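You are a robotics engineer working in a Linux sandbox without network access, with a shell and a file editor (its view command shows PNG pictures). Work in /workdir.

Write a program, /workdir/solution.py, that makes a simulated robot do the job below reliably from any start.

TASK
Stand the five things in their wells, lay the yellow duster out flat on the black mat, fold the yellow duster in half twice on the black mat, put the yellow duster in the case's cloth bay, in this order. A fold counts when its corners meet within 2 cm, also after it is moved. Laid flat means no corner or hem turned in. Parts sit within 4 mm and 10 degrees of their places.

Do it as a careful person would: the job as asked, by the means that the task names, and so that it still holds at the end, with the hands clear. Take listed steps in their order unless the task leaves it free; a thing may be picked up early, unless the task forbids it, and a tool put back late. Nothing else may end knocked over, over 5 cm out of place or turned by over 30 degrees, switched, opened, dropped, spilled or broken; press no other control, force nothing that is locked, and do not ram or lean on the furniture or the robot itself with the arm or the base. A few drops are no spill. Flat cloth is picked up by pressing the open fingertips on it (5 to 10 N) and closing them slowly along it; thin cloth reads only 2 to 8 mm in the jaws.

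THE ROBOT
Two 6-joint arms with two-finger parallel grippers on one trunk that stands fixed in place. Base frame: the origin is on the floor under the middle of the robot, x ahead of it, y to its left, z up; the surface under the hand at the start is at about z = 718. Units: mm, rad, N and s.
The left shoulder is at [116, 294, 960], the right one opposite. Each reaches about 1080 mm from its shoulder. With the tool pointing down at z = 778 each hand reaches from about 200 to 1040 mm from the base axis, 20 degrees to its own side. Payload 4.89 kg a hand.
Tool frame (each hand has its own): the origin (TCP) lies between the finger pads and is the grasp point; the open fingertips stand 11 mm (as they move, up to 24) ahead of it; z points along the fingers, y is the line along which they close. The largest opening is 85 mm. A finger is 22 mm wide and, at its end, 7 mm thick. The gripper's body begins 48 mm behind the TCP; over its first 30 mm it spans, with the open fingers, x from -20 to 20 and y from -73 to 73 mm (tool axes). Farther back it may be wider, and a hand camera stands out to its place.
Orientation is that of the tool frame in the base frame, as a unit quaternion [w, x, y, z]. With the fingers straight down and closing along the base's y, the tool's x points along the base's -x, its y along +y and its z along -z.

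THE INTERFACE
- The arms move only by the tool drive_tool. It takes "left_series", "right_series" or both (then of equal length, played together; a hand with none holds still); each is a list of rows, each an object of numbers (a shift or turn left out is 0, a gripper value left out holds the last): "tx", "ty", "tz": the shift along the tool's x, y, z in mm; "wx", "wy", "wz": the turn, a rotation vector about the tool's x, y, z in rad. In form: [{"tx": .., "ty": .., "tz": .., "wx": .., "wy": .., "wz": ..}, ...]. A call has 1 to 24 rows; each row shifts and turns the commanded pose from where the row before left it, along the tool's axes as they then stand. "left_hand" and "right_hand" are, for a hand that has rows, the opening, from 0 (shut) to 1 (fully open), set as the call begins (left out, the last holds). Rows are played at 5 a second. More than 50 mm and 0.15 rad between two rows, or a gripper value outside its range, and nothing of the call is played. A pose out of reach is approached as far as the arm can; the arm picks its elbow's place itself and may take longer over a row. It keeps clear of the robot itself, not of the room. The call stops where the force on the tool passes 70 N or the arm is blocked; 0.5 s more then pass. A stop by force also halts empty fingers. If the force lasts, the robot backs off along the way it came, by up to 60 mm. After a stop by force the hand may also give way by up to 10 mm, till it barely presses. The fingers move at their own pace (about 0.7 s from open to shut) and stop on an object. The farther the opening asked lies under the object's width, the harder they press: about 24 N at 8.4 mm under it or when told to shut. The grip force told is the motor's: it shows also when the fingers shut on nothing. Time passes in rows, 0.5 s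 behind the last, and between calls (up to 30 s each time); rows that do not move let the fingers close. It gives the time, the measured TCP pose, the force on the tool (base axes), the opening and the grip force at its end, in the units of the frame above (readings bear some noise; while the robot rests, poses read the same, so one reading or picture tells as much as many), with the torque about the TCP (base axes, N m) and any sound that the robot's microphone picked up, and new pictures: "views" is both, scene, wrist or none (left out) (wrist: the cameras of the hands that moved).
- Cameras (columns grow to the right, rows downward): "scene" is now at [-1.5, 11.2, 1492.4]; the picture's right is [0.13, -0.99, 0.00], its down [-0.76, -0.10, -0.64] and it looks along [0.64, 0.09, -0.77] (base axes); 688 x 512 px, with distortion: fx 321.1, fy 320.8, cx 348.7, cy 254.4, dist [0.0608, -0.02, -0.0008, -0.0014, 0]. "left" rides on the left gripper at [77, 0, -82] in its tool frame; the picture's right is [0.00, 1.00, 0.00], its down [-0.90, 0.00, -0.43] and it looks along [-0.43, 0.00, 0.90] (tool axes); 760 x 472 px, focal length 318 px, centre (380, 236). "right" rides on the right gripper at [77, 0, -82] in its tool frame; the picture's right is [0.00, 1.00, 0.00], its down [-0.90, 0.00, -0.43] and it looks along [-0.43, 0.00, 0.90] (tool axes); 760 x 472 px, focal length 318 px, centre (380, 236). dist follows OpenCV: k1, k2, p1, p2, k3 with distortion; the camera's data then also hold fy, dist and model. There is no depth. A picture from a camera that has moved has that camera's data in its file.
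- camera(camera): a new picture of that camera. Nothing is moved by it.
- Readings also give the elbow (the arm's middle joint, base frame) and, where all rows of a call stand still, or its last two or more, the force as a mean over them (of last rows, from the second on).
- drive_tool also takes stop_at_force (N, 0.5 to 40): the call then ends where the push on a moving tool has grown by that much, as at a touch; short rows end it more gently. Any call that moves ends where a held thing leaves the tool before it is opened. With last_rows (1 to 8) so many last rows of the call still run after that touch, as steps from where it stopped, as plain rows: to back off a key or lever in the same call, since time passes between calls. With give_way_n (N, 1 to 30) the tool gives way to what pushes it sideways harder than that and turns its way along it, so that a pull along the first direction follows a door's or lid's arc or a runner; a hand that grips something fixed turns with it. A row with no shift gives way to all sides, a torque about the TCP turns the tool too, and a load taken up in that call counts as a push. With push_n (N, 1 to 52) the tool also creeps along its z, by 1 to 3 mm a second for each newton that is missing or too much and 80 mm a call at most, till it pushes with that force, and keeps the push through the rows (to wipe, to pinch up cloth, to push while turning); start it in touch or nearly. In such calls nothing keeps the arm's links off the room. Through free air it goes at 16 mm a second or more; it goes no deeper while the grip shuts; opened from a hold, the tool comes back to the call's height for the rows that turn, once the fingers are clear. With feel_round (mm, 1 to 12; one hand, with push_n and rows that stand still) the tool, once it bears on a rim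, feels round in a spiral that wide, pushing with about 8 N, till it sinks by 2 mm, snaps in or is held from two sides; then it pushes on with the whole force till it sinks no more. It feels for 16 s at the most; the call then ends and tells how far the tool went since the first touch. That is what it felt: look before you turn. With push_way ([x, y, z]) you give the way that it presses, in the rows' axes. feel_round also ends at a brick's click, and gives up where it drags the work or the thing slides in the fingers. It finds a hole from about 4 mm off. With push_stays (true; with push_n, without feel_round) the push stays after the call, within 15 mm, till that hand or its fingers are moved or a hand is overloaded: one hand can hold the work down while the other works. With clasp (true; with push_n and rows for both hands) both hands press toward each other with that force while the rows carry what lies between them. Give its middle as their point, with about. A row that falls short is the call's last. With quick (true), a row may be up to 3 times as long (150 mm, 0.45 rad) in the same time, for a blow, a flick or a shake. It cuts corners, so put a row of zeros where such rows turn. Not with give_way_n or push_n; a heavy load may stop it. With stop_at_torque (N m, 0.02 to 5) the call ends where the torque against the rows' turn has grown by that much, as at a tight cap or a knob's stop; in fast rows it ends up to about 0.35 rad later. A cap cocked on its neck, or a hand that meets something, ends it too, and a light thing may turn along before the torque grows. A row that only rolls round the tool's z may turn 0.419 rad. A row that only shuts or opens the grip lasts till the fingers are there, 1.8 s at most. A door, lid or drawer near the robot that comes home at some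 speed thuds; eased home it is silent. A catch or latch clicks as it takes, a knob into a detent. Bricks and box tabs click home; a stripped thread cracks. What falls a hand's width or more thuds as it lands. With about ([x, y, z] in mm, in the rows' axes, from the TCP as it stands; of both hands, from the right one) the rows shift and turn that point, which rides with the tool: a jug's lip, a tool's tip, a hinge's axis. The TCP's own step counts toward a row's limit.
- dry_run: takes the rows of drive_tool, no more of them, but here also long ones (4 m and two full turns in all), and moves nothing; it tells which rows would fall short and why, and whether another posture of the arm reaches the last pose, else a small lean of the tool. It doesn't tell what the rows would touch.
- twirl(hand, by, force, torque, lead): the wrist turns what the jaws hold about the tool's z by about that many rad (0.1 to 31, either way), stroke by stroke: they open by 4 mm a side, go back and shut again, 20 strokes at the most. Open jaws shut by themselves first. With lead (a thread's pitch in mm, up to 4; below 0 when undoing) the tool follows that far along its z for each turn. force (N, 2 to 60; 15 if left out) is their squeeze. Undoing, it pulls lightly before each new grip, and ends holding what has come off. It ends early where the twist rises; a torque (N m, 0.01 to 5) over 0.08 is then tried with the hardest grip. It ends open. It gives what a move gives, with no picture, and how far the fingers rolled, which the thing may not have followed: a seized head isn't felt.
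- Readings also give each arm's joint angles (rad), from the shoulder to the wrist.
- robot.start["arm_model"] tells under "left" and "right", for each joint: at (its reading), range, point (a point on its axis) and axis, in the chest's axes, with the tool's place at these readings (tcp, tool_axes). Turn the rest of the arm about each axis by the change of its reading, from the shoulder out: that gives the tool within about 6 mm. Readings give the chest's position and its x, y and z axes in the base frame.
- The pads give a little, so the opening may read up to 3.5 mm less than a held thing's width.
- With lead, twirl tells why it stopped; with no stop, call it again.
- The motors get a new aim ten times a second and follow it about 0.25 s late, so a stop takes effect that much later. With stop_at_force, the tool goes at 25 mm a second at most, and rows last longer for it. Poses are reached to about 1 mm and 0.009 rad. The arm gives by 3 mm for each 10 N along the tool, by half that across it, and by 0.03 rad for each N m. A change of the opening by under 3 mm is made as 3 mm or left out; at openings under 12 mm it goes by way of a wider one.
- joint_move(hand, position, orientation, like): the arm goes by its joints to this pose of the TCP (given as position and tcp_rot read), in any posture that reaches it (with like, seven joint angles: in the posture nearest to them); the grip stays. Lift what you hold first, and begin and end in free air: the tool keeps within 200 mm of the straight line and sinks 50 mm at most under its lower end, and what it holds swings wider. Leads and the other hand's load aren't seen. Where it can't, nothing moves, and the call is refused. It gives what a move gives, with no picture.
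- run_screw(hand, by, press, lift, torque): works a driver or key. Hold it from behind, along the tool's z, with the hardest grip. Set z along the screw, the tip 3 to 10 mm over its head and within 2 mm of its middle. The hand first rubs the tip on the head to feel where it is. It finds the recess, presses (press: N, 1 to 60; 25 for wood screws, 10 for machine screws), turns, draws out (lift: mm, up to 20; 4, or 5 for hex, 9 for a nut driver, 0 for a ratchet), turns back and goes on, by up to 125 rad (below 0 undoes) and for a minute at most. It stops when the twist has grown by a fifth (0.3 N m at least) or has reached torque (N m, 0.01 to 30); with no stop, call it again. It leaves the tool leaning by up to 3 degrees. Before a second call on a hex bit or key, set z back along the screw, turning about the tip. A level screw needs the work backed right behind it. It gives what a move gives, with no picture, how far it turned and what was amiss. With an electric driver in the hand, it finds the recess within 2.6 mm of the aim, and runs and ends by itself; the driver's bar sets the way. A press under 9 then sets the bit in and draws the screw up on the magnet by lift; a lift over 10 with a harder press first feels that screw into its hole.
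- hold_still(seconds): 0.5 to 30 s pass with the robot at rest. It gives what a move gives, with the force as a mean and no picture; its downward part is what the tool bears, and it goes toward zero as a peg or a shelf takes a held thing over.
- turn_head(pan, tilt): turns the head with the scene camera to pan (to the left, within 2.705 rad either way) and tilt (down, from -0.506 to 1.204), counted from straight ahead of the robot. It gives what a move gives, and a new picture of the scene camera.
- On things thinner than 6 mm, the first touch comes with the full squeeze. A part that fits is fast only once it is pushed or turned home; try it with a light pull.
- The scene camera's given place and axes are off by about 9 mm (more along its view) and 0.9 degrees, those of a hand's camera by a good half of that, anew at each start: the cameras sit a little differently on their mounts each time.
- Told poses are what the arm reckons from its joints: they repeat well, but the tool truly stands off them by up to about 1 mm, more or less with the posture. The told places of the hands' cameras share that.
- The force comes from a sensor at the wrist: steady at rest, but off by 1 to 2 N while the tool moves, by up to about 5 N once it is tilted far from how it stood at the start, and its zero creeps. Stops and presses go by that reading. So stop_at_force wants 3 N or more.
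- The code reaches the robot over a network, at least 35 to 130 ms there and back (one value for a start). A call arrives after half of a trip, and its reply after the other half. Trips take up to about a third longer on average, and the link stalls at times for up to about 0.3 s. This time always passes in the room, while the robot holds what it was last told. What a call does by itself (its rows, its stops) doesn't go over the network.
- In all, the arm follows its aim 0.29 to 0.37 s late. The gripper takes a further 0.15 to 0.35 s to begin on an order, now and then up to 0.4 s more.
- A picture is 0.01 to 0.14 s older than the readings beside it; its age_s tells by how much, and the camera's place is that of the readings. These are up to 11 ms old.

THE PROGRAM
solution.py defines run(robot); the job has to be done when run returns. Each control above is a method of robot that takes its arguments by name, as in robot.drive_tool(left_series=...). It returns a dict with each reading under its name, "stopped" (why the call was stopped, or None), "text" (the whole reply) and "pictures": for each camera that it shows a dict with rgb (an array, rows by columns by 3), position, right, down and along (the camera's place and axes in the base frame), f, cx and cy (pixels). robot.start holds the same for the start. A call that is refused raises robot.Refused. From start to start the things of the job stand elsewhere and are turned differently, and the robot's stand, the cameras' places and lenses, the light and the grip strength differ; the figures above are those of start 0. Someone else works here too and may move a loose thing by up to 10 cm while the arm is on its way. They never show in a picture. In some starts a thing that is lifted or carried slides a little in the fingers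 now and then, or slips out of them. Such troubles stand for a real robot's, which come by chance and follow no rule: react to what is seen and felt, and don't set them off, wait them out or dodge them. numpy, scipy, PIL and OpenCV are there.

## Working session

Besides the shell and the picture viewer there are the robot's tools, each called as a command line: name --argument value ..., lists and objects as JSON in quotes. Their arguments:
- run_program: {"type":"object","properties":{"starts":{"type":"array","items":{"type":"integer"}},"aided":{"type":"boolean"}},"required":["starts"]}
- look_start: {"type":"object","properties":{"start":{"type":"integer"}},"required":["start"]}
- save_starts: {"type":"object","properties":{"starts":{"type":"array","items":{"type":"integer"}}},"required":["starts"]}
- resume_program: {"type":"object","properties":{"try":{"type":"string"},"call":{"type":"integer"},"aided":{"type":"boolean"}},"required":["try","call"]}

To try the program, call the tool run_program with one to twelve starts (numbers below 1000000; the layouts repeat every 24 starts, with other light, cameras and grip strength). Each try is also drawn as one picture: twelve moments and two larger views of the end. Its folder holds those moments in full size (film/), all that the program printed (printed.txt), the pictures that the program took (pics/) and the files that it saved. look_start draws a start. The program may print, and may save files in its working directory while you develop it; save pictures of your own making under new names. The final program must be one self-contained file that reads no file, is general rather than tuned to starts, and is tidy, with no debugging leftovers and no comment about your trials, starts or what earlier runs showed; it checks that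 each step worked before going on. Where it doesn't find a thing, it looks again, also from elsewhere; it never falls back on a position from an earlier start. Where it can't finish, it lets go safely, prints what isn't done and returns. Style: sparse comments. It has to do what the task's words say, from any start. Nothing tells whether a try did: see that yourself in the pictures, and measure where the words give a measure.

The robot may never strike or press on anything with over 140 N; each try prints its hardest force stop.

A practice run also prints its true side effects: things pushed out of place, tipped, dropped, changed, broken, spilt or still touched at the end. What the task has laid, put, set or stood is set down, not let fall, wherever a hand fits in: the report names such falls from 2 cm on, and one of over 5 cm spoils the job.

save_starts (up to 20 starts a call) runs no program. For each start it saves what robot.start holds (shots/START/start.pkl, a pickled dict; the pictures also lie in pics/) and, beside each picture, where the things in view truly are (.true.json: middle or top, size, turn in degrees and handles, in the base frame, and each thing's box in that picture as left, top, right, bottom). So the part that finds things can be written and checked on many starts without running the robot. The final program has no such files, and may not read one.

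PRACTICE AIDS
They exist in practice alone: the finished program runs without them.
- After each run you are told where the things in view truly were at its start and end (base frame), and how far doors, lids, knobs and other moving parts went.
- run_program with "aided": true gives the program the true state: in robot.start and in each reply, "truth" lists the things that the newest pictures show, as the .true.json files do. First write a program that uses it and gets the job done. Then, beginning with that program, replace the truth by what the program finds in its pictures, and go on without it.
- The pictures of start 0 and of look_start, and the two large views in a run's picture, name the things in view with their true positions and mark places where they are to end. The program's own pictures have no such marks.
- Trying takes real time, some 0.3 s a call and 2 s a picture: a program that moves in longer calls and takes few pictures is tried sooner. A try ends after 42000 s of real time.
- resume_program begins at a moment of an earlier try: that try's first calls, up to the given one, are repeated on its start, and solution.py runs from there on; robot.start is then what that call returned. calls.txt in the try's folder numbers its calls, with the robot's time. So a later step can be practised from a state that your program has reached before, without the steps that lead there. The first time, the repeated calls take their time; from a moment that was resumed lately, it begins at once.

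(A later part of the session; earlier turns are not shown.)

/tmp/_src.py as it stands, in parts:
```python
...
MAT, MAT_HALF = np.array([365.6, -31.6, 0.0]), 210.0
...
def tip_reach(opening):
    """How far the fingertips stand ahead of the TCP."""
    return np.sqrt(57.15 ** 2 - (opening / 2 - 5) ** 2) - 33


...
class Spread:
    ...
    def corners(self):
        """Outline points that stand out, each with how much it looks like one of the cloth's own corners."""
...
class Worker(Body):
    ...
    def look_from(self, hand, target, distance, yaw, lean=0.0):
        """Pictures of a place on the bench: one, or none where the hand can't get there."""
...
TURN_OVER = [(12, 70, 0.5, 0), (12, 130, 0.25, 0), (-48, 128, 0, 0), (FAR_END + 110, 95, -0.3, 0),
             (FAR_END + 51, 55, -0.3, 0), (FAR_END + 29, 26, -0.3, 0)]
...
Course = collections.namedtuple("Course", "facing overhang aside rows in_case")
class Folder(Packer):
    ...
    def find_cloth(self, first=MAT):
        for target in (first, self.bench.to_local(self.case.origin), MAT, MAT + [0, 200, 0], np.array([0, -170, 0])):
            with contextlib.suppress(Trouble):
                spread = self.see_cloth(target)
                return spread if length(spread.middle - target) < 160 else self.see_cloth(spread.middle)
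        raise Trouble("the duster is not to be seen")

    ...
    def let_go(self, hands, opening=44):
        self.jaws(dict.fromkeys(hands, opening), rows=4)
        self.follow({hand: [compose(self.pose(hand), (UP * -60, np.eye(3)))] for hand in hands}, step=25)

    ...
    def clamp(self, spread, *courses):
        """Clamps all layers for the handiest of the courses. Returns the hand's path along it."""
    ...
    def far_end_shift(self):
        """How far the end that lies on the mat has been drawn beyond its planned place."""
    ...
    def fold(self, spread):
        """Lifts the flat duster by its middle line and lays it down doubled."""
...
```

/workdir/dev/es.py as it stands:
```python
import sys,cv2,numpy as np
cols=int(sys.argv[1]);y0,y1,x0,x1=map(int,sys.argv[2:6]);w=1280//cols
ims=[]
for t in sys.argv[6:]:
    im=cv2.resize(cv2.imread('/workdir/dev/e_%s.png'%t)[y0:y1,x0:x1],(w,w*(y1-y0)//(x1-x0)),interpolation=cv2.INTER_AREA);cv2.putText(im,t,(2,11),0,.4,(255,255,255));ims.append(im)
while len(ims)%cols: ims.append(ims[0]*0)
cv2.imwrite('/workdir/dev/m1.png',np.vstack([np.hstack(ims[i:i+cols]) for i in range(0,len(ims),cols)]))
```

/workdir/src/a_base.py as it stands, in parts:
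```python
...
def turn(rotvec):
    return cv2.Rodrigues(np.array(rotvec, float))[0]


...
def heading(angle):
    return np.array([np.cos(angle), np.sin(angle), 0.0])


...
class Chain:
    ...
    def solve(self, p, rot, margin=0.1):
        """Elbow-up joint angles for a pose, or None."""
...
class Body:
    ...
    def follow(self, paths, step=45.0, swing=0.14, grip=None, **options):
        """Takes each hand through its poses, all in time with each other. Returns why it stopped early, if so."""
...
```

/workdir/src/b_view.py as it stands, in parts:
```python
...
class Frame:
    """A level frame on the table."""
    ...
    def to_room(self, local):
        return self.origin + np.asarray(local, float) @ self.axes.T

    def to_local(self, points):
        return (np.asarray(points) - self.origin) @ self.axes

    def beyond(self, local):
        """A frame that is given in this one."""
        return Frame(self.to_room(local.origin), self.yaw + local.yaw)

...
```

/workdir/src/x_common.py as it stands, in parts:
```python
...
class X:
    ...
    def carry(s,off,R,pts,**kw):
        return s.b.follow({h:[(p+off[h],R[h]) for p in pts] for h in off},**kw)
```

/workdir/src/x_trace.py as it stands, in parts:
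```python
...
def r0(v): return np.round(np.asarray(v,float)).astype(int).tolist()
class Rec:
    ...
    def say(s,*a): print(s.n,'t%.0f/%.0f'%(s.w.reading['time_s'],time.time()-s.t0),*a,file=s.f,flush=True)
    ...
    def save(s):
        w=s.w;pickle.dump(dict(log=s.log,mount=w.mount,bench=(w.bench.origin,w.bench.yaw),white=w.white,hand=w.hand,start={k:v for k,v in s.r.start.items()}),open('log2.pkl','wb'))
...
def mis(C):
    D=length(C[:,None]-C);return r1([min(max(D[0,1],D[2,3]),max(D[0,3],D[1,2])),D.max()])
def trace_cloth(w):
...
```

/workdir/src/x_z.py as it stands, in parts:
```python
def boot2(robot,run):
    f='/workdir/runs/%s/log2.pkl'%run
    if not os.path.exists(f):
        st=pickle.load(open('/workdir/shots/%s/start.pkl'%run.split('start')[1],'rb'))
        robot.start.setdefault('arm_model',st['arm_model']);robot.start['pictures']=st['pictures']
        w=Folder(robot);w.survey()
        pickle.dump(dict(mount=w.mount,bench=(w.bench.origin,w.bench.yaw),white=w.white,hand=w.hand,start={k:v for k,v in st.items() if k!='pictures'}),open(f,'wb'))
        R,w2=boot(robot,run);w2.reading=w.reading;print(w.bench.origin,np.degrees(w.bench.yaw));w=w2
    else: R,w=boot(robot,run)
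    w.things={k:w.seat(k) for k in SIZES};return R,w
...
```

resume_program --try "117_start5066" --call 360 --aided true

```text
start 5066: the program ran to its end; ended at 1239 s after 137 calls; force stops 0; side effects: none; picture: runs/122_start5066/film.png
truly, at the start (base frame, mm): brass slide middle [891.0, 712.0, 769.0], turned -7.0 degrees; fret paste tin middle [745.0, 631.0, 755.0], turned 176.0 degrees; pocket tuner middle [695.0, 530.0, 762.0], turned 135.0 degrees; gloss cleaner bottle middle [848.0, 615.0, 782.0], turned 31.0 degrees; string oil bottle middle [640.0, 504.0, 773.0], turned 66.0 degrees; yellow duster middle [562.0, 132.0, 747.0], its own corners [[488.0, 71.0, 728.0], [568.0, 127.0, 730.0], [678.0, 170.0, 728.0], [555.0, 33.0, 728.0]], 30% lying open; black mat top [541.0, 158.0, 727.0], turned 41.0 degrees; case's cloth bay top [836.0, 375.0, 744.0], turned -139.0 degrees; coiled lead middle [794.0, -272.0, 1137.0], turned -49.0 degrees; coiled lead middle [795.0, -138.0, 1287.0], turned -139.0 degrees
truly, at the end (base frame, mm): brass slide middle [937.0, 479.0, 781.0], turned -32.0 degrees; fret paste tin middle [990.0, 526.0, 771.0], turned 84.0 degrees; pocket tuner middle [923.0, 556.0, 774.0], turned 42.0 degrees; gloss cleaner bottle middle [1042.0, 470.0, 794.0], turned 22.0 degrees; string oil bottle middle [991.0, 424.0, 785.0], turned 46.0 degrees; yellow duster middle [831.0, 375.0, 748.0], its own corners [[743.0, 385.0, 780.0], [743.0, 383.0, 761.0], [734.0, 384.0, 766.0], [744.0, 380.0, 745.0]], 26% lying open; black mat top [541.0, 158.0, 727.0], turned 41.0 degrees; case's cloth bay top [836.0, 375.0, 744.0], turned -139.0 degrees; care case job board middle [850.0, 465.0, 733.0], turned -139.0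 degrees; care case middle [889.0, 421.0, 755.0], turned -139.0 degrees; coiled lead middle [794.0, -272.0, 1137.0], turned -49.0 degrees
117_start5066 0
[836.19084794 375.47234882 727.15216193] 221.38418713099713
11 t983/19 cloth 1 0 area 1.020 stray 4.5 [317, 319, 316, 317] ([[-154, 159, 13], [-148, -149, 13], [167, -146, 11], [160, 165, 12]], 1.0, 17, [311.4, 443.3])
16 t1008/72 pinch [('l', [-133, 6, 26], 2.8), ('r', [144, 8, 26], 2.8)]
19 t1023/138 carry [('l', [-89, -139, 37], 0), ('r', [-88, 139, 37], 0)]
21 t1027/145 fold fold
31 t1049/162 cloth 2 1 area 0.522 stray 3.7 [159, 322, 160, 320] ([[49, -162, 1], [45, -154, 15], [48, 159, 13], [50, 157, 1]], 0.51, 20, [16.6, 321.9])
57 t1104/226 cloth 3 None area 0.449 stray 3.5 [277, 159, 280, 158] ([[-5, -263, -25], [-19, -269, 22], [-12, 44, 14], [-9, 41, 1]], 0.51, 23, [49.4, 313.8])
65 t1121/253 pinch [('l', [-74, -271, 21], 3.2)]
65 t1121/253 carry splay -89 11
66 t1124/266 carry [('l', [-73, -197, 149], 50)]
68 t1125/271 carry aimed -4.5 [[-12, 57, 139], [-84, 32, 125], [-225, 81, 13], [-224, 83, 1]]
69 t1128/286 carry [('l', [-71, -39, 48], 21)]
71 t1131/296 fold fold_again
81 t1146/309 cloth 4 2 area 0.265 stray 5.8 [161, 162, 160, 163] ([[-8, -29, 39], [-35, -29, 4], [-2, -20, 11], [-2, -22, 1]], 0.26, 39, [39.3, 43.7])
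99 t1187/403 cloth 5 None area 0.233 stray 19.0 [174, 142, 142, 176] ([[253, -64, 35], [235, -44, 1], [258, -61, -12], [236, -62, -31]], 0.26, 35, [43.5, 68.2])
107 t1205/444 pinch [('l', [247, -57, 21], 5.5)]
107 t1205/444 carry splay 0 -11
111 t1222/545 carry [('l', [-310, -19, 48], 50)]
113 t1226/562 fold stow
120 t1239/573 cloth 6 2 area 0.252 stray 10.3 [156, 154, 161, 160] ([[-302, -37, 53], [-301, -36, 34], [-295, -42, 39], [-299, -33, 18]], 0.26, 53, [23.6, 35.4])
```

```bash
cd /workdir; cat > dev/lg.py <<'E'
# lg.py run cols y0 y1 x0 x1 idx... : pictures from log2.pkl
import sys,pickle,cv2,numpy as np
D=pickle.load(open('/workdir/runs/%s/log2.pkl'%sys.argv[1],'rb'));cols=int(sys.argv[2]);y0,y1,x0,x1=map(int,sys.argv[3:7]);w=1280//cols;ims=[]
print([(i,r['n'],r.get('k')) for i,r in enumerate(D['log'])])
for i in map(int,sys.argv[7:]):
    im=list(D['log'][i]['pictures'].values())[0]['rgb'][y0:y1,x0:x1,::-1];im=cv2.resize(im,(w,w*(y1-y0)//(x1-x0)),interpolation=cv2.INTER_AREA);cv2.putText(im,str(i),(2,11),0,.4,(255,255,255));ims.append(im)
while len(ims)%cols: ims.append(ims[0]*0)
cv2.imwrite('/workdir/dev/m1.png',np.vstack([np.hstack(ims[i:i+cols]) for i in range(0,len(ims),cols)]))
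E
python dev/lg.py 122_start5066 4 70 370 220 540 0 1 3 4 6 7 9 11 12 13 16 19
```

```text
[(0, 5, 1), (1, 8, 1), (2, 11, 1), (3, 25, 2), (4, 28, 2), (5, 31, 2), (6, 35, 3), (7, 38, 3), (8, 50, 3), (9, 53, 3), (10, 57, 3), (11, 68, 4), (12, 75, 4), (13, 78, 4), (14, 81, 4), (15, 93, 5), (16, 96, 5), (17, 99, 5), (18, 117, 6), (19, 120, 6)]
```

View /workdir/dev/m1.png

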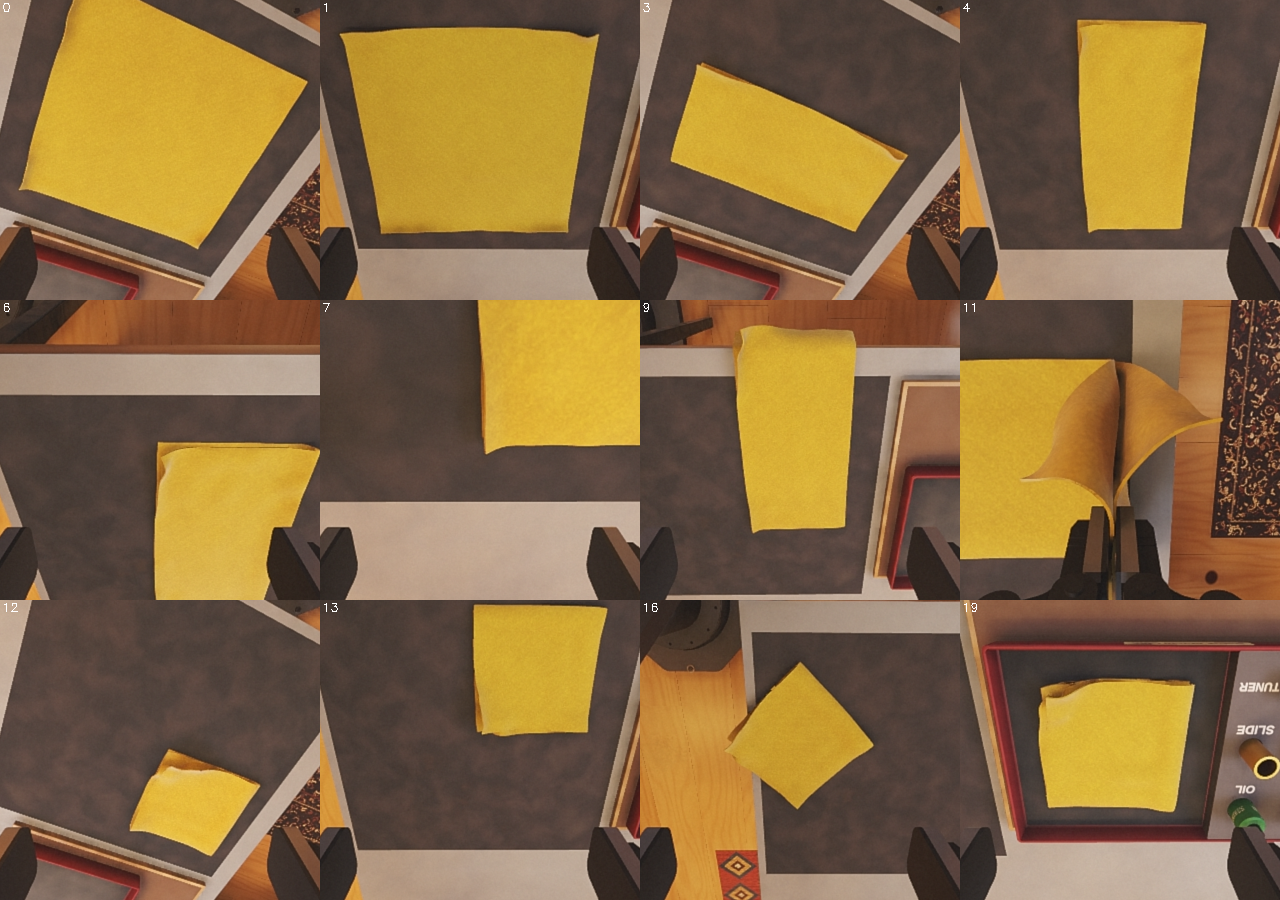

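```bash
cd /workdir && cat > dev/exp.py <<'E'
trace_cloth(w);S=w.find_cloth()
try:
    w.fold(S);S=w.find_cloth()
    path=w.clamp(S,*(Course(side*np.pi/2,30,-13*side,TURN_OVER,[]) for side in(-1,1)))
    w.carry({w.hand:path[:4]},20);lat=heading(w.bench.yaw+w.open_side);shift=2*w.far_end_shift()+5*lat
    R.say('at top');T=w.bench.beyond(w.track);p0,rot0=path[3];tip0=T.to_local(p0+rot0[:,2]*tip_reach(0))
    def pose(x,z,lean,y):
        rot=T.axes@turn([0,lean,0])@T.axes.T@rot0
        return T.to_room([x,tip0[1],z])-rot[:,2]*tip_reach(0)+lat*y+shift,rot
    V={'base':[(-111,95,-.3,0),(-170,55,-.3,0),(-192,26,-.3,0)],
       'lat':[(-111,95,-.3,25),(-160,65,-.3,28),(-192,26,-.3,0)],
       'back':[(-111,95,.3,0),(-170,55,.4,0),(-192,26,.3,0)],
       'taut':[(-120,115,-.3,0),(-178,65,-.3,0),(-192,26,-.3,0)],
       'fwd':[(-111,95,-.6,0),(-170,55,-.8,0),(-192,26,-.8,0)]}
    for k,rows in V.items():
        P=[pose(*r) for r in rows];print(k,[w.chain[w.hand].solve(*p) is not None for p in P],end=' ')
        for i,p in enumerate(P):
            w.follow({w.hand:[p]},step=20);C=w.track.to_local(corners(w));print(r0(C[:2]),end=' ');cv2.imwrite('/workdir/dev/e_%s%d.png'%(k,i),w.im[...,::-1])
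        print(r0(C[2:]));w.follow({w.hand:P[::-1]+[(p0+shift,rot0)]},step=20)
finally:
    R.save();print(open('trace.txt').read())
E
echo "117_start5066 0" > dev/which
```

```text
(no output)
```

resume_program --try "117_start5066" --call 360 --aided true

```text
start 5066: the program ran to its end; ended at 1120 s after 96 calls; force stops 0; side effects: care duster is still touched; picture: runs/123_start5066/film.png
truly, at the start (base frame, mm): brass slide middle [891.0, 712.0, 769.0], turned -7.0 degrees; fret paste tin middle [745.0, 631.0, 755.0], turned 176.0 degrees; pocket tuner middle [695.0, 530.0, 762.0], turned 135.0 degrees; gloss cleaner bottle middle [848.0, 615.0, 782.0], turned 31.0 degrees; string oil bottle middle [640.0, 504.0, 773.0], turned 66.0 degrees; yellow duster middle [562.0, 132.0, 747.0], its own corners [[488.0, 71.0, 728.0], [568.0, 127.0, 730.0], [678.0, 170.0, 728.0], [555.0, 33.0, 728.0]], 30% lying open; black mat top [541.0, 158.0, 727.0], turned 41.0 degrees; case's cloth bay top [836.0, 375.0, 744.0], turned -139.0 degrees; coiled lead middle [794.0, -272.0, 1137.0], turned -49.0 degrees; coiled lead middle [795.0, -138.0, 1287.0], turned -139.0 degrees
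truly, at the end (base frame, mm): brass slide middle [937.0, 479.0, 781.0], turned -32.0 degrees; fret paste tin middle [990.0, 526.0, 771.0], turned 84.0 degrees; pocket tuner middle [923.0, 556.0, 774.0], turned 42.0 degrees; gloss cleaner bottle middle [1042.0, 470.0, 794.0], turned 22.0 degrees; string oil bottle middle [991.0, 424.0, 785.0], turned 46.0 degrees; yellow duster middle [508.0, 314.0, 764.0], its own corners [[411.0, 348.0, 863.0], [480.0, 322.0, 846.0], [532.0, 176.0, 739.0], [531.0, 177.0, 728.0]], 31% lying open; black mat top [541.0, 158.0, 727.0], turned 41.0 degrees; case's cloth bay top [836.0, 375.0, 744.0], turned -139.0 degrees; care case job board middle [850.0, 465.0, 733.0], turned -139.0 degrees; coiled lead middle [794.0, -272.0, 1137.0], turned -49.0 degrees
117_start5066 0
base [True, True, True] [[-97, 72, 113], [-151, 37, 80]] [[-155, 71, 75], [-207, 51, 38]] [[-175, 67, 49], [-218, 49, 5]] [[-225, 83, 7], [-224, 80, 1]]
lat [True, True, True] [[-98, 94, 109], [-151, 43, 84]] [[-142, 96, 84], [-193, 74, 45]] [[-209, 76, 48], [-220, 49, 5]] [[-226, 82, 6], [-224, 80, 1]]
back [True, True, True] [[-78, 40, 86], [-152, 40, 94]] [[-139, 58, 46], [-208, 51, 53]] [[-166, 66, 30], [-229, 57, 24]] [[-226, 83, 6], [-225, 79, 1]]
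taut [True, True, True] [[-112, 74, 129], [-161, 31, 98]] [[-166, 71, 82], [-216, 45, 46]] [[-183, 74, 45], [-231, 54, 12]] [[-227, 82, 6], [-225, 79, 1]]
fwd [True, True, True] [[-118, 78, 111], [-150, 27, 72]] [[-184, 79, 70], [-202, 40, 25]] [[-210, 77, 44], [-216, 52, 4]] [[-226, 80, 11], [-225, 79, 1]]
11 t955/20 cloth 1 0 area 1.021 stray 4.2 [317, 319, 316, 317] ([[-154, 159, 13], [-148, -149, 13], [167, -146, 11], [160, 165, 12]], 1.0, 17, [311.4, 443.3])
16 t977/57 pinch [('l', [-132, 6, 26], 2.5), ('r', [143, 8, 26], 2.5)]
19 t993/123 carry [('l', [-90, -139, 38], 0), ('r', [-89, 138, 38], 0)]
21 t996/128 fold fold
31 t1019/146 cloth 2 1 area 0.521 stray 3.9 [159, 322, 160, 319] ([[47, -160, 1], [45, -152, 14], [43, 160, 13], [42, 158, 1]], 0.53, 19, [15.3, 320.2])
50 t1060/201 cloth 3 None area 0.451 stray 3.2 [279, 159, 278, 159] ([[-10, -261, -26], [-24, -270, 22], [-9, 42, 14], [-10, 40, 1]], 0.5, 22, [50.8, 312.4])
58 t1077/231 pinch [('l', [-78, -271, 22], 3.2)]
58 t1077/231 carry splay -90 11
59 t1080/248 carry [('l', [-77, -196, 148], 50)]
61 t1081/255 carry aimed -4.5 [[-9, 47, 133], [-85, 31, 121], [-224, 81, 13], [-223, 80, 1]]
61 t1081/255 at top
```

```bash
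cd /workdir; python dev/es.py 5 72 412 200 560 base0 lat0 back0 taut0 fwd0 base1 lat1 back1 taut1 fwd1 base2 lat2 back2 taut2 fwd2
```

```text
(no output)
```

View /workdir/dev/m1.png

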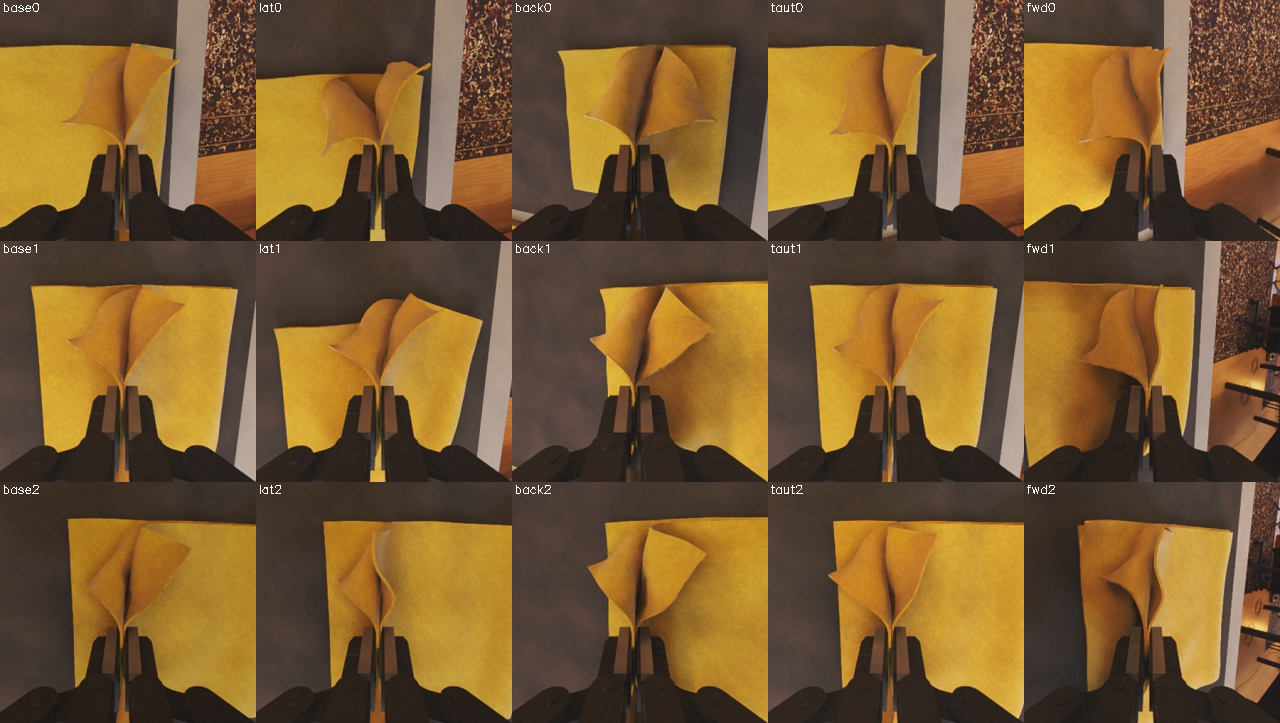

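```bash
cd /workdir && grep -n camera runs/123_start5066/calls.txt | tail -18 | head -5; cat > dev/exp.py <<'E'
w.track=Frame([MAT[0]-90,-278,0],np.radians(-90));w.open_side=0.
lat=heading(w.bench.yaw+w.open_side);T=w.bench.beyond(w.track);shift=-9*T.axes[:,0]+5*lat
p0,rot0=w.pose(w.hand);tip0=T.to_local(p0+rot0[:,2]*tip_reach(0));print(tip0)
def pose(x,z,lean,y):
    rot=T.axes@turn([0,lean,0])@T.axes.T@rot0
    return T.to_room([x,tip0[1],z])-rot[:,2]*tip_reach(0)+lat*y+shift,rot
for k,rows in args.items():
    P=[pose(*r) for r in rows];print(k,end=' ')
    for i,p in enumerate(P):
        w.follow({w.hand:[p]},step=20 if i<2 else 10)
        if i>0: C=w.track.to_local(corners(w));print(r0(C[:2]),end=' ');cv2.imwrite('/workdir/dev/e_%s%d.png'%(k,i),w.im[...,::-1])
    print(r0(C[2:]))
    if k!=list(args)[-1]: w.follow({w.hand:P[::-1]+[(p0+shift,rot0)]},step=20)
w.let_go([w.hand]);w.look_from(w.hand,w.track.to_room([-150,0,0]),230,np.pi,0.1);C=w.track.to_local(corners(w));print('END',r0(C),mis(C));cv2.imwrite('/workdir/dev/e_%s9.png'%k,w.im[...,::-1])
E
echo "117_start5066 {'a':[(-111,95,-.3,20),(-165,55,-.3,40),(-185,24,-.3,40),(-192,22,-.3,0)],'b':[(-111,95,-.3,15),(-168,55,-.3,28),(-188,24,-.3,28),(-192,20,-.3,0)]}" > dev/which
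```

```text
406:406 1050.7 s camera
410:410 1059.8 s camera
421:421 1081.1 s camera
423:423 1082.9 s camera
425:425 1084.5 s camera
```

resume_program --try "123_start5066" --call 421 --aided true

```text
start 5066: the program ran to its end; ended at 1105 s after 21 calls; force stops 0; side effects: none; picture: runs/124_start5066/film.png
truly, at the start (base frame, mm): brass slide middle [891.0, 712.0, 769.0], turned -7.0 degrees; fret paste tin middle [745.0, 631.0, 755.0], turned 176.0 degrees; pocket tuner middle [695.0, 530.0, 762.0], turned 135.0 degrees; gloss cleaner bottle middle [848.0, 615.0, 782.0], turned 31.0 degrees; string oil bottle middle [640.0, 504.0, 773.0], turned 66.0 degrees; yellow duster middle [562.0, 132.0, 747.0], its own corners [[488.0, 71.0, 728.0], [568.0, 127.0, 730.0], [678.0, 170.0, 728.0], [555.0, 33.0, 728.0]], 30% lying open; black mat top [541.0, 158.0, 727.0], turned 41.0 degrees; case's cloth bay top [836.0, 375.0, 744.0], turned -139.0 degrees; coiled lead middle [794.0, -272.0, 1137.0], turned -49.0 degrees; coiled lead middle [795.0, -138.0, 1287.0], turned -139.0 degrees
truly, at the end (base frame, mm): pocket tuner middle [923.0, 556.0, 774.0], turned 42.0 degrees; yellow duster middle [542.0, 281.0, 732.0], its own corners [[528.0, 174.0, 753.0], [534.0, 179.0, 728.0], [562.0, 188.0, 737.0], [562.0, 189.0, 728.0]], 29% lying open; black mat top [541.0, 158.0, 727.0], turned 41.0 degrees; case's cloth bay top [836.0, 375.0, 744.0], turned -139.0 degrees; care case job board middle [850.0, 465.0, 733.0], turned -139.0 degrees; coiled lead middle [794.0, -272.0, 1137.0], turned -49.0 degrees
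117_start5066 {'a':[(-111,95,-.3,20),(-165,55,-.3,40),(-185,24,-.3,40),(-192,22,-.3,0)],'b':[(-111,95,-.3,15),(-168,55,-.3,28),(-188,24,-.3,28),(-192,20,-.3,0)]}
[-49.78670052  18.10282946 124.29083031]
a [[-170, 123, 73], [-193, 88, 33]] [[-194, 124, 41], [-208, 97, 3]] [[-215, 78, 44], [-223, 59, 8]] [[-234, 51, 19], [-234, 59, 1]]
b [[-175, 111, 73], [-193, 77, 34]] [[-201, 111, 41], [-207, 79, 2]] [[-213, 79, 43], [-224, 62, 4]] [[-237, 52, 14], [-237, 53, 1]]
END [[-225, 89, 26], [-226, 81, 1], [-237, 54, 10], [-237, 53, 1]] [26.2, 44.8]
```

```bash
cd /workdir; python dev/es.py 4 72 412 200 560 a1 a2 a3 b9 b1 b2 b3
```

```text
(no output)
```

View /workdir/dev/m1.png

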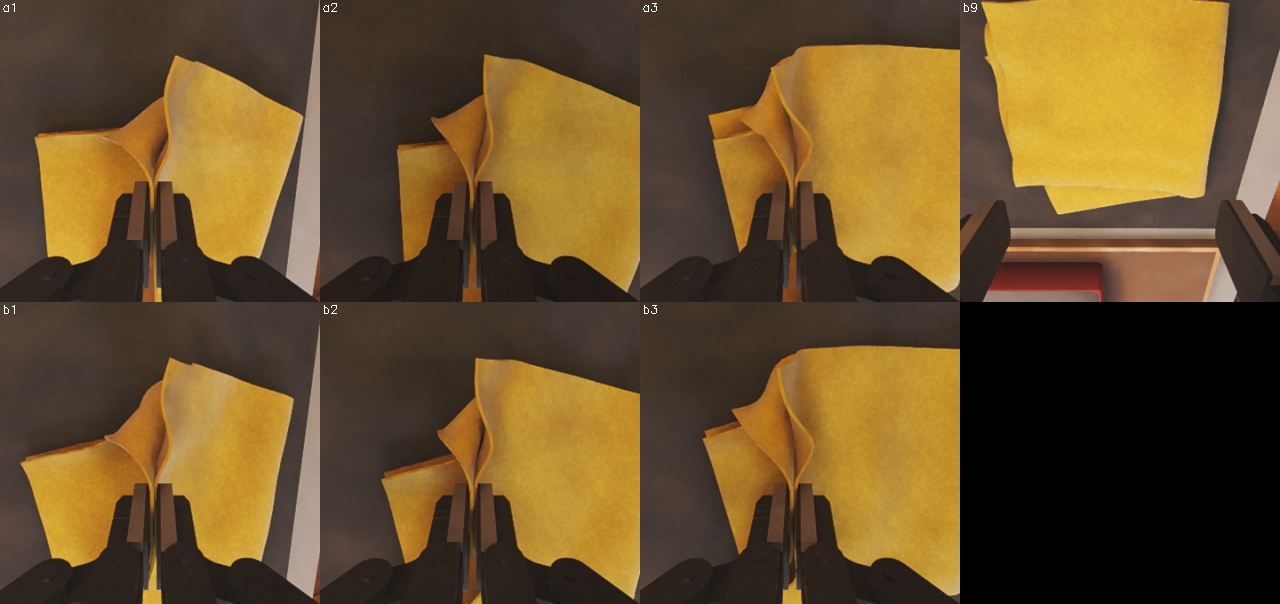

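```bash
cd /workdir && python - <<'E'
s=open('dev/exp.py').read()
s=s.replace("def pose(x,z,lean,y):\n    rot=T.axes@turn([0,lean,0])@T.axes.T@rot0","def pose(x,z,lean,y,yaw=0,tilt=0):\n    rot=T.axes@turn([0,lean,0])@turn([tilt,0,0])@turn([0,0,yaw])@T.axes.T@rot0")
open('dev/exp.py','w').write(s)
E
echo "117_start5066 {'y':[(-111,95,-.3,0,-.5),(-170,55,-.3,0,-.5),(-192,26,-.3,0,-.5)],'t':[(-111,95,-.3,0,0,.35),(-170,55,-.3,0,0,.35),(-192,26,-.3,0,0,.35)],'u':[(-111,95,-.3,0,0,-.3),(-170,55,-.3,0,0,-.3),(-192,26,-.3,0,0,-.3)],'h':[(-111,95,-.3,0),(-170,55,-.3,0),(-184,42,-.3,0)]}" > dev/which
```

```text
(no output)
```

resume_program --try "123_start5066" --call 421 --aided true

```text
start 5066: the program ran to its end; ended at 1116 s after 29 calls; force stops 0; side effects: none; picture: runs/125_start5066/film.png
truly, at the start (base frame, mm): brass slide middle [891.0, 712.0, 769.0], turned -7.0 degrees; fret paste tin middle [745.0, 631.0, 755.0], turned 176.0 degrees; pocket tuner middle [695.0, 530.0, 762.0], turned 135.0 degrees; gloss cleaner bottle middle [848.0, 615.0, 782.0], turned 31.0 degrees; string oil bottle middle [640.0, 504.0, 773.0], turned 66.0 degrees; yellow duster middle [562.0, 132.0, 747.0], its own corners [[488.0, 71.0, 728.0], [568.0, 127.0, 730.0], [678.0, 170.0, 728.0], [555.0, 33.0, 728.0]], 30% lying open; black mat top [541.0, 158.0, 727.0], turned 41.0 degrees; case's cloth bay top [836.0, 375.0, 744.0], turned -139.0 degrees; coiled lead middle [794.0, -272.0, 1137.0], turned -49.0 degrees; coiled lead middle [795.0, -138.0, 1287.0], turned -139.0 degrees
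truly, at the end (base frame, mm): pocket tuner middle [923.0, 556.0, 774.0], turned 42.0 degrees; yellow duster middle [537.0, 280.0, 732.0], its own corners [[530.0, 192.0, 770.0], [548.0, 198.0, 731.0], [528.0, 176.0, 735.0], [529.0, 178.0, 728.0]], 27% lying open; black mat top [541.0, 158.0, 727.0], turned 41.0 degrees; case's cloth bay top [836.0, 375.0, 744.0], turned -139.0 degrees; care case job board middle [850.0, 465.0, 733.0], turned -139.0 degrees; coiled lead middle [794.0, -272.0, 1137.0], turned -49.0 degrees
117_start5066 {'y':[(-111,95,-.3,0,-.5),(-170,55,-.3,0,-.5),(-192,26,-.3,0,-.5)],'t':[(-111,95,-.3,0,0,.35),(-170,55,-.3,0,0,.35),(-192,26,-.3,0,0,.35)],'u':[(-111,95,-.3,0,0,-.3),(-170,55,-.3,0,0,-.3),(-192,26,-.3,0,0,-.3)],'h':[(-111,95,-.3,0),(-170,55,-.3,0),(-184,42,-.3,0)]}
[-49.71167117  18.03671898 124.39083031]
y [[-140, 65, 76], [-202, 50, 41]] [[-160, 62, 50], [-216, 47, 7]] [[-225, 88, 7], [-223, 85, 1]]
t [[-154, 58, 90], [-200, 47, 39]] [[-195, 71, 65], [-216, 48, 9]] [[-225, 87, 11], [-224, 85, 1]]
u [[-164, 83, 53], [-210, 53, 32]] [[-169, 70, 40], [-224, 65, 6]] [[-225, 87, 11], [-224, 85, 1]]
h [[-154, 74, 73], [-203, 53, 35]] [[-169, 75, 61], [-216, 55, 23]] [[-225, 86, 11], [-224, 85, 1]]
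END [[-213, 75, 43], [-221, 58, 4], [-224, 88, 8], [-223, 85, 1]] [43.4, 44.3]
```

```bash
cd /workdir; python dev/es.py 5 72 412 200 560 y2 t2 u2 h2 h9
```

```text
(no output)
```

View /workdir/dev/m1.png

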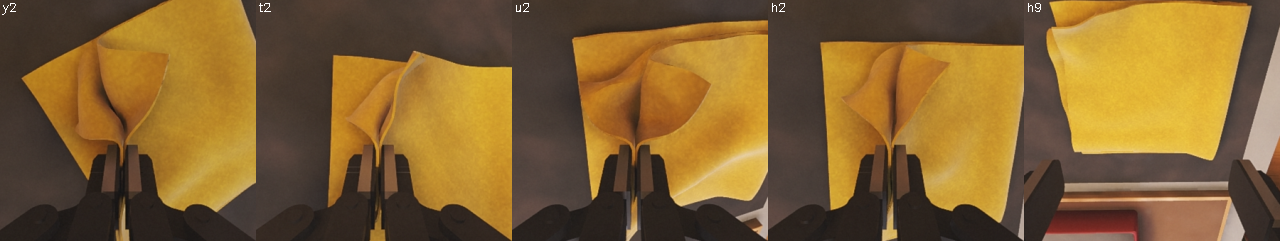

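```bash
cd /workdir && cat > dev/which <<'E'
117_start5066 {'u':[(-111,95,-.3,0,0,-.15),(-170,55,-.3,0,0,-.3),(-192,18,-.3,0,0,-.3)]}
117_start5066 {'l':[(-111,95,-.3,0),(-170,55,-.3,0),(-190,12,-.2,0)]}
117_start5066 {'k':[(-111,95,0,0),(-170,55,.3,0),(-190,14,.3,0),(-192,14,-.3,0)]}
E
```

```text
(no output)
```

resume_program --try "123_start5066" --call 421 --aided true

```text
start 5066: the program ran to its end; ended at 1093 s after 11 calls; force stops 0; side effects: none; picture: runs/126_start5066/film.png
truly, at the start (base frame, mm): brass slide middle [891.0, 712.0, 769.0], turned -7.0 degrees; fret paste tin middle [745.0, 631.0, 755.0], turned 176.0 degrees; pocket tuner middle [695.0, 530.0, 762.0], turned 135.0 degrees; gloss cleaner bottle middle [848.0, 615.0, 782.0], turned 31.0 degrees; string oil bottle middle [640.0, 504.0, 773.0], turned 66.0 degrees; yellow duster middle [562.0, 132.0, 747.0], its own corners [[488.0, 71.0, 728.0], [568.0, 127.0, 730.0], [678.0, 170.0, 728.0], [555.0, 33.0, 728.0]], 30% lying open; black mat top [541.0, 158.0, 727.0], turned 41.0 degrees; case's cloth bay top [836.0, 375.0, 744.0], turned -139.0 degrees; coiled lead middle [794.0, -272.0, 1137.0], turned -49.0 degrees; coiled lead middle [795.0, -138.0, 1287.0], turned -139.0 degrees
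truly, at the end (base frame, mm): pocket tuner middle [923.0, 556.0, 774.0], turned 42.0 degrees; yellow duster middle [537.0, 282.0, 731.0], its own corners [[531.0, 188.0, 761.0], [533.0, 184.0, 740.0], [527.0, 176.0, 735.0], [529.0, 178.0, 728.0]], 27% lying open; black mat top [541.0, 158.0, 727.0], turned 41.0 degrees; case's cloth bay top [836.0, 375.0, 744.0], turned -139.0 degrees; care case job board middle [850.0, 465.0, 733.0], turned -139.0 degrees; coiled lead middle [794.0, -272.0, 1137.0], turned -49.0 degrees
117_start5066 {'u':[(-111,95,-.3,0,0,-.15),(-170,55,-.3,0,0,-.3),(-192,18,-.3,0,0,-.3)]}
[-49.71167117  18.03671898 124.39083031]
u [[-161, 84, 53], [-212, 61, 35]] [[-179, 71, 42], [-224, 74, 12]] [[-223, 88, 8], [-223, 85, 1]]
END [[-217, 77, 34], [-221, 78, 13], [-223, 88, 8], [-223, 85, 1]] [21.5, 34.5]
```

resume_program --try "123_start5066" --call 421 --aided true

```text
start 5066: the program ran to its end; ended at 1093 s after 11 calls; force stops 0; side effects: none; picture: runs/127_start5066/film.png
truly, at the start (base frame, mm): brass slide middle [891.0, 712.0, 769.0], turned -7.0 degrees; fret paste tin middle [745.0, 631.0, 755.0], turned 176.0 degrees; pocket tuner middle [695.0, 530.0, 762.0], turned 135.0 degrees; gloss cleaner bottle middle [848.0, 615.0, 782.0], turned 31.0 degrees; string oil bottle middle [640.0, 504.0, 773.0], turned 66.0 degrees; yellow duster middle [562.0, 132.0, 747.0], its own corners [[488.0, 71.0, 728.0], [568.0, 127.0, 730.0], [678.0, 170.0, 728.0], [555.0, 33.0, 728.0]], 30% lying open; black mat top [541.0, 158.0, 727.0], turned 41.0 degrees; case's cloth bay top [836.0, 375.0, 744.0], turned -139.0 degrees; coiled lead middle [794.0, -272.0, 1137.0], turned -49.0 degrees; coiled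 lead middle [795.0, -138.0, 1287.0], turned -139.0 degrees
truly, at the end (base frame, mm): pocket tuner middle [923.0, 556.0, 774.0], turned 42.0 degrees; yellow duster middle [535.0, 282.0, 731.0], its own corners [[529.0, 206.0, 776.0], [538.0, 192.0, 731.0], [529.0, 176.0, 737.0], [530.0, 178.0, 728.0]], 27% lying open; black mat top [541.0, 158.0, 727.0], turned 41.0 degrees; case's cloth bay top [836.0, 375.0, 744.0], turned -139.0 degrees; care case job board middle [850.0, 465.0, 733.0], turned -139.0 degrees; coiled lead middle [794.0, -272.0, 1137.0], turned -49.0 degrees
117_start5066 {'l':[(-111,95,-.3,0),(-170,55,-.3,0),(-190,12,-.2,0)]}
[-49.71167117  18.03671898 124.39083031]
l [[-156, 77, 75], [-206, 56, 37]] [[-163, 57, 41], [-217, 62, 4]] [[-225, 87, 11], [-224, 85, 1]]
END [[-202, 67, 49], [-219, 69, 4], [-225, 87, 10], [-224, 85, 1]] [48.0, 55.6]
```

resume_program --try "123_start5066" --call 421 --aided true

```text
start 5066: the program ran to its end; ended at 1094 s after 13 calls; force stops 0; side effects: none; picture: runs/128_start5066/film.png
truly, at the start (base frame, mm): brass slide middle [891.0, 712.0, 769.0], turned -7.0 degrees; fret paste tin middle [745.0, 631.0, 755.0], turned 176.0 degrees; pocket tuner middle [695.0, 530.0, 762.0], turned 135.0 degrees; gloss cleaner bottle middle [848.0, 615.0, 782.0], turned 31.0 degrees; string oil bottle middle [640.0, 504.0, 773.0], turned 66.0 degrees; yellow duster middle [562.0, 132.0, 747.0], its own corners [[488.0, 71.0, 728.0], [568.0, 127.0, 730.0], [678.0, 170.0, 728.0], [555.0, 33.0, 728.0]], 30% lying open; black mat top [541.0, 158.0, 727.0], turned 41.0 degrees; case's cloth bay top [836.0, 375.0, 744.0], turned -139.0 degrees; coiled lead middle [794.0, -272.0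, 1137.0], turned -49.0 degrees; coiled lead middle [795.0, -138.0, 1287.0], turned -139.0 degrees
truly, at the end (base frame, mm): pocket tuner middle [923.0, 556.0, 774.0], turned 42.0 degrees; yellow duster middle [535.0, 279.0, 732.0], its own corners [[530.0, 201.0, 775.0], [549.0, 216.0, 731.0], [522.0, 178.0, 734.0], [523.0, 181.0, 728.0]], 26% lying open; black mat top [541.0, 158.0, 727.0], turned 41.0 degrees; case's cloth bay top [836.0, 375.0, 744.0], turned -139.0 degrees; care case job board middle [850.0, 465.0, 733.0], turned -139.0 degrees; coiled lead middle [794.0, -272.0, 1137.0], turned -49.0 degrees
117_start5066 {'k':[(-111,95,0,0),(-170,55,.3,0),(-190,14,.3,0),(-192,14,-.3,0)]}
[-49.71167117  18.03671898 124.39083031]
k [[-135, 55, 47], [-208, 57, 53]] [[-165, 69, 30], [-211, 44, 4]] [[-172, 66, 43], [-207, 43, 4]] [[-218, 90, 6], [-218, 87, 1]]
END [[-206, 69, 48], [-208, 45, 4], [-218, 91, 7], [-217, 88, 1]] [50.2, 51.6]
```

```bash
cd /workdir; python dev/es.py 6 72 412 200 560 u2 u9 l2 l9 k3 k9
```

```text
(no output)
```

View /workdir/dev/m1.png

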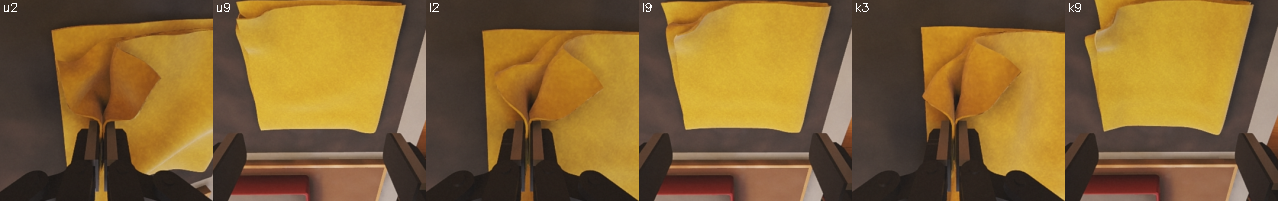

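```bash
cd /workdir && cat dev/kin.py; cat src/x_all.py src/x_c1.py src/x_g.py
```

```text
exec(open('/workdir/dev/t21.py').read().split('\nif __name')[0])
SP={}
for k,d in pickle.load(open('/workdir/dev/spreads.pkl','rb')).items(): SP[k]=Spread.__new__(Spread);SP[k].__dict__=d
def fake(n):
    w=mk(n);w.reading=dict(w.reading);w.log=[]
    def follow(paths,step=0,swing=0,grip=None,**k):
        for h,P in paths.items():
            if not P: continue
            p,rot=P[-1];q=w.chain[h].solve(p,rot,-1)
            if q is None: w.log.append('noIK');continue
            x,y,z,s=Rotation.from_matrix(rot).as_quat();w.reading.update({h+'_position':p,h+'_tcp_rot':[s,x,y,z],h+'_joint angles':np.insert(q,2,0)})
        for h,o in (grip or {}).items(): w.reading[h+'_width']=max(o,2)
    def jaws(o,*a,**k):
        for h,v in o.items(): w.reading[h+'_width']=max(v,2)
    w.follow,w.jaws,w.look=follow,jaws,lambda h:1
    sh=w.shift
    def shift(P,*a):
        ps=list(P.values());w.log.append('%d/%d'%(length(ps[0][0][0]-ps[-1][0][0]),max(np.degrees(np.arccos(min(1,-q[2,2]))) for p,q in ps[0])));return sh(P,*a)
    w.shift=shift
    def see(target=MAT):
        try: w.park(w.idle)
        except Trouble: w.send({})
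        n=len([view for yaw in (2.0, 0, -2.0) for view in w.look_from(w.hand, target, 470, np.pi / 2 + yaw, 0.05)])
        if n<3: w.log.append('views%d'%n)
    w.see=see
    return w
if __name__=='__main__':
  KS=sys.argv[1].split(',')
  for n in map(int,sys.argv[2:]):
    w=fake(n);t0=time.time();print(n,end=': ')
    for k in KS:
        w.log=[]
        try:
            w.see()
            if SP[k].folds()==0: w.fold(SP[k]);w.log.append('F')
            else: w.shake_out(SP[k],[],dict(DRAWS));w.log.append('SENW'[round(bearing(w.gathered)/1.57)+1])
        except Trouble as e: w.log.append('!'+str(e)[-12:]);s=fake(n);w.reading=s.reading
        print(''.join(w.log),end=' ',flush=True)
    print(round(time.time()-t0),'s')
_run,_Folder=run,Folder
def run(robot):
    global Folder
    R=Rec(robot);w=R.w=_Folder(R);trace_pack(w);Folder=lambda r:w
    fs=w.fold_and_stow
    def f(): trace_cloth(w);closeups(w);fs()
    w.fold_and_stow=f
    try: _run(R)
    except Exception: print(traceback.format_exc()[-400:])
    R.say('end');R.save()
def run(robot):
    R=robot=Rec(robot);w=robot.w=Folder(robot);w.aside=0.3
    try:
        w.survey();trace_cloth(w)
        S=w.see_cloth()
        C=w.bench.to_local(R.T['yellow duster']['own_corners'])
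        i=length(S.ring-C[3]).argmin()
        m,u,_=fit_line(S.stretch(i+15,40));n=np.cross(UP,u)
        p=m+n*15;yaw=bearing(u)
        w.park('left')
        w.pinch({'right':w.station(p,PINCH_LEVEL,yaw)},50,6)
        y2=np.pi*1.5-0.6
        w.follow({'right':[w.station(S.middle,450,yaw),w.station(MAT+[320,0,0],470,y2)]},step=35)
        w.follow({'right':[w.station(MAT+[u,0,0],h,y2) for u,h in ((320,250),(270,120),(150,60),(-180,40))]},step=30)
        w.let_go(['right'])
        S=w.see_cloth()
    except Exception: print(traceback.format_exc()[-600:])
    robot.say('end');robot.save()
def side_view(w,tag):
    im=w.robot.camera(camera='right')['pictures']['right'];v=View(im,w.mount['right'],w.pose('right'),w.width('right'))
    T=w.robot.T['yellow duster'];c=v.project(np.array(T['centre']));h=int(170*v.scale(np.array(T['centre'])))
    w.im=cv2.getRectSubPix(v.rgb.copy(),(2*h,int(1.5*h)),tuple(map(float,c)));shot(w,tag,(0,999,0,999))
    F=w.case.beyond(Frame([0,0,0],DIAGONAL));print(tag,r0(F.to_local(T['centre'])),end=' ')
def run(robot):
    run,steps=job();R,w=boot(robot,run);trace_cloth(w);w.things={n:w.seat(n) for n in SIZES}
    w.track=EDGES[steps[0]];w.open_side=np.radians(steps[1]);globals().update(steps[2]);carry=w.carry
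    def stepwise(P,step):
        P=P['left'];pan=bearing(w.bench.to_room([60,0,0]));R.turn_head(pan=float(pan),tilt=.65)
        for i,row in enumerate(HOIST+TOW):
            carry({'left':P[i:i+2]},step)
            if i in steps[3]:
                v=w.look('scene');T=R.T['yellow duster'];c=v.project(np.array(T['centre']));h=int(180*v.scale(np.array(T['centre'])))
                w.im=cv2.resize(cv2.getRectSubPix(v.rgb.copy(),(2*h,int(1.5*h)),tuple(map(float,c))),(200,150),interpolation=cv2.INTER_CUBIC);shot(w,str(row[:2]),(0,999,0,999))
                F=w.case.beyond(Frame([0,0,0],DIAGONAL)) if i>=len(HOIST) else w.bench.beyond(w.track);print(row[:2],r0(F.to_local(T['centre'])),end=' ')
    w.carry=stepwise
    try: w.stow(w.find_cloth());result(w,np.array([0,0,20.]))
    except Trouble as e: print(e)
    sheet(6);print(''.join(l.split(None,2)[2] for l in open('trace.txt') if 'carry [' not in l and ' cloth ' not in l).replace(', ',','))
```

```bash
cd /workdir && python - <<'E'
exec(open('dev/ed.py').read())
f='src/h_fold.py' if 'src/' not in open('dev/ed.py').read() else 'h_fold'
print(open('dev/ed.py').read())
E
```

```text
def sub(f,a,b):
    f='/workdir/src/'+f+'.py';s=open(f).read();assert s.count(a)==1,(f,a);open(f,'w').write(s.replace(a,b))
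def between(f,a,b,new):
    f='/workdir/src/'+f+'.py';s=open(f).read();i=s.index(a);k=s.index(b,i) if b else len(s);open(f,'w').write(s[:i]+new+s[k:])
```

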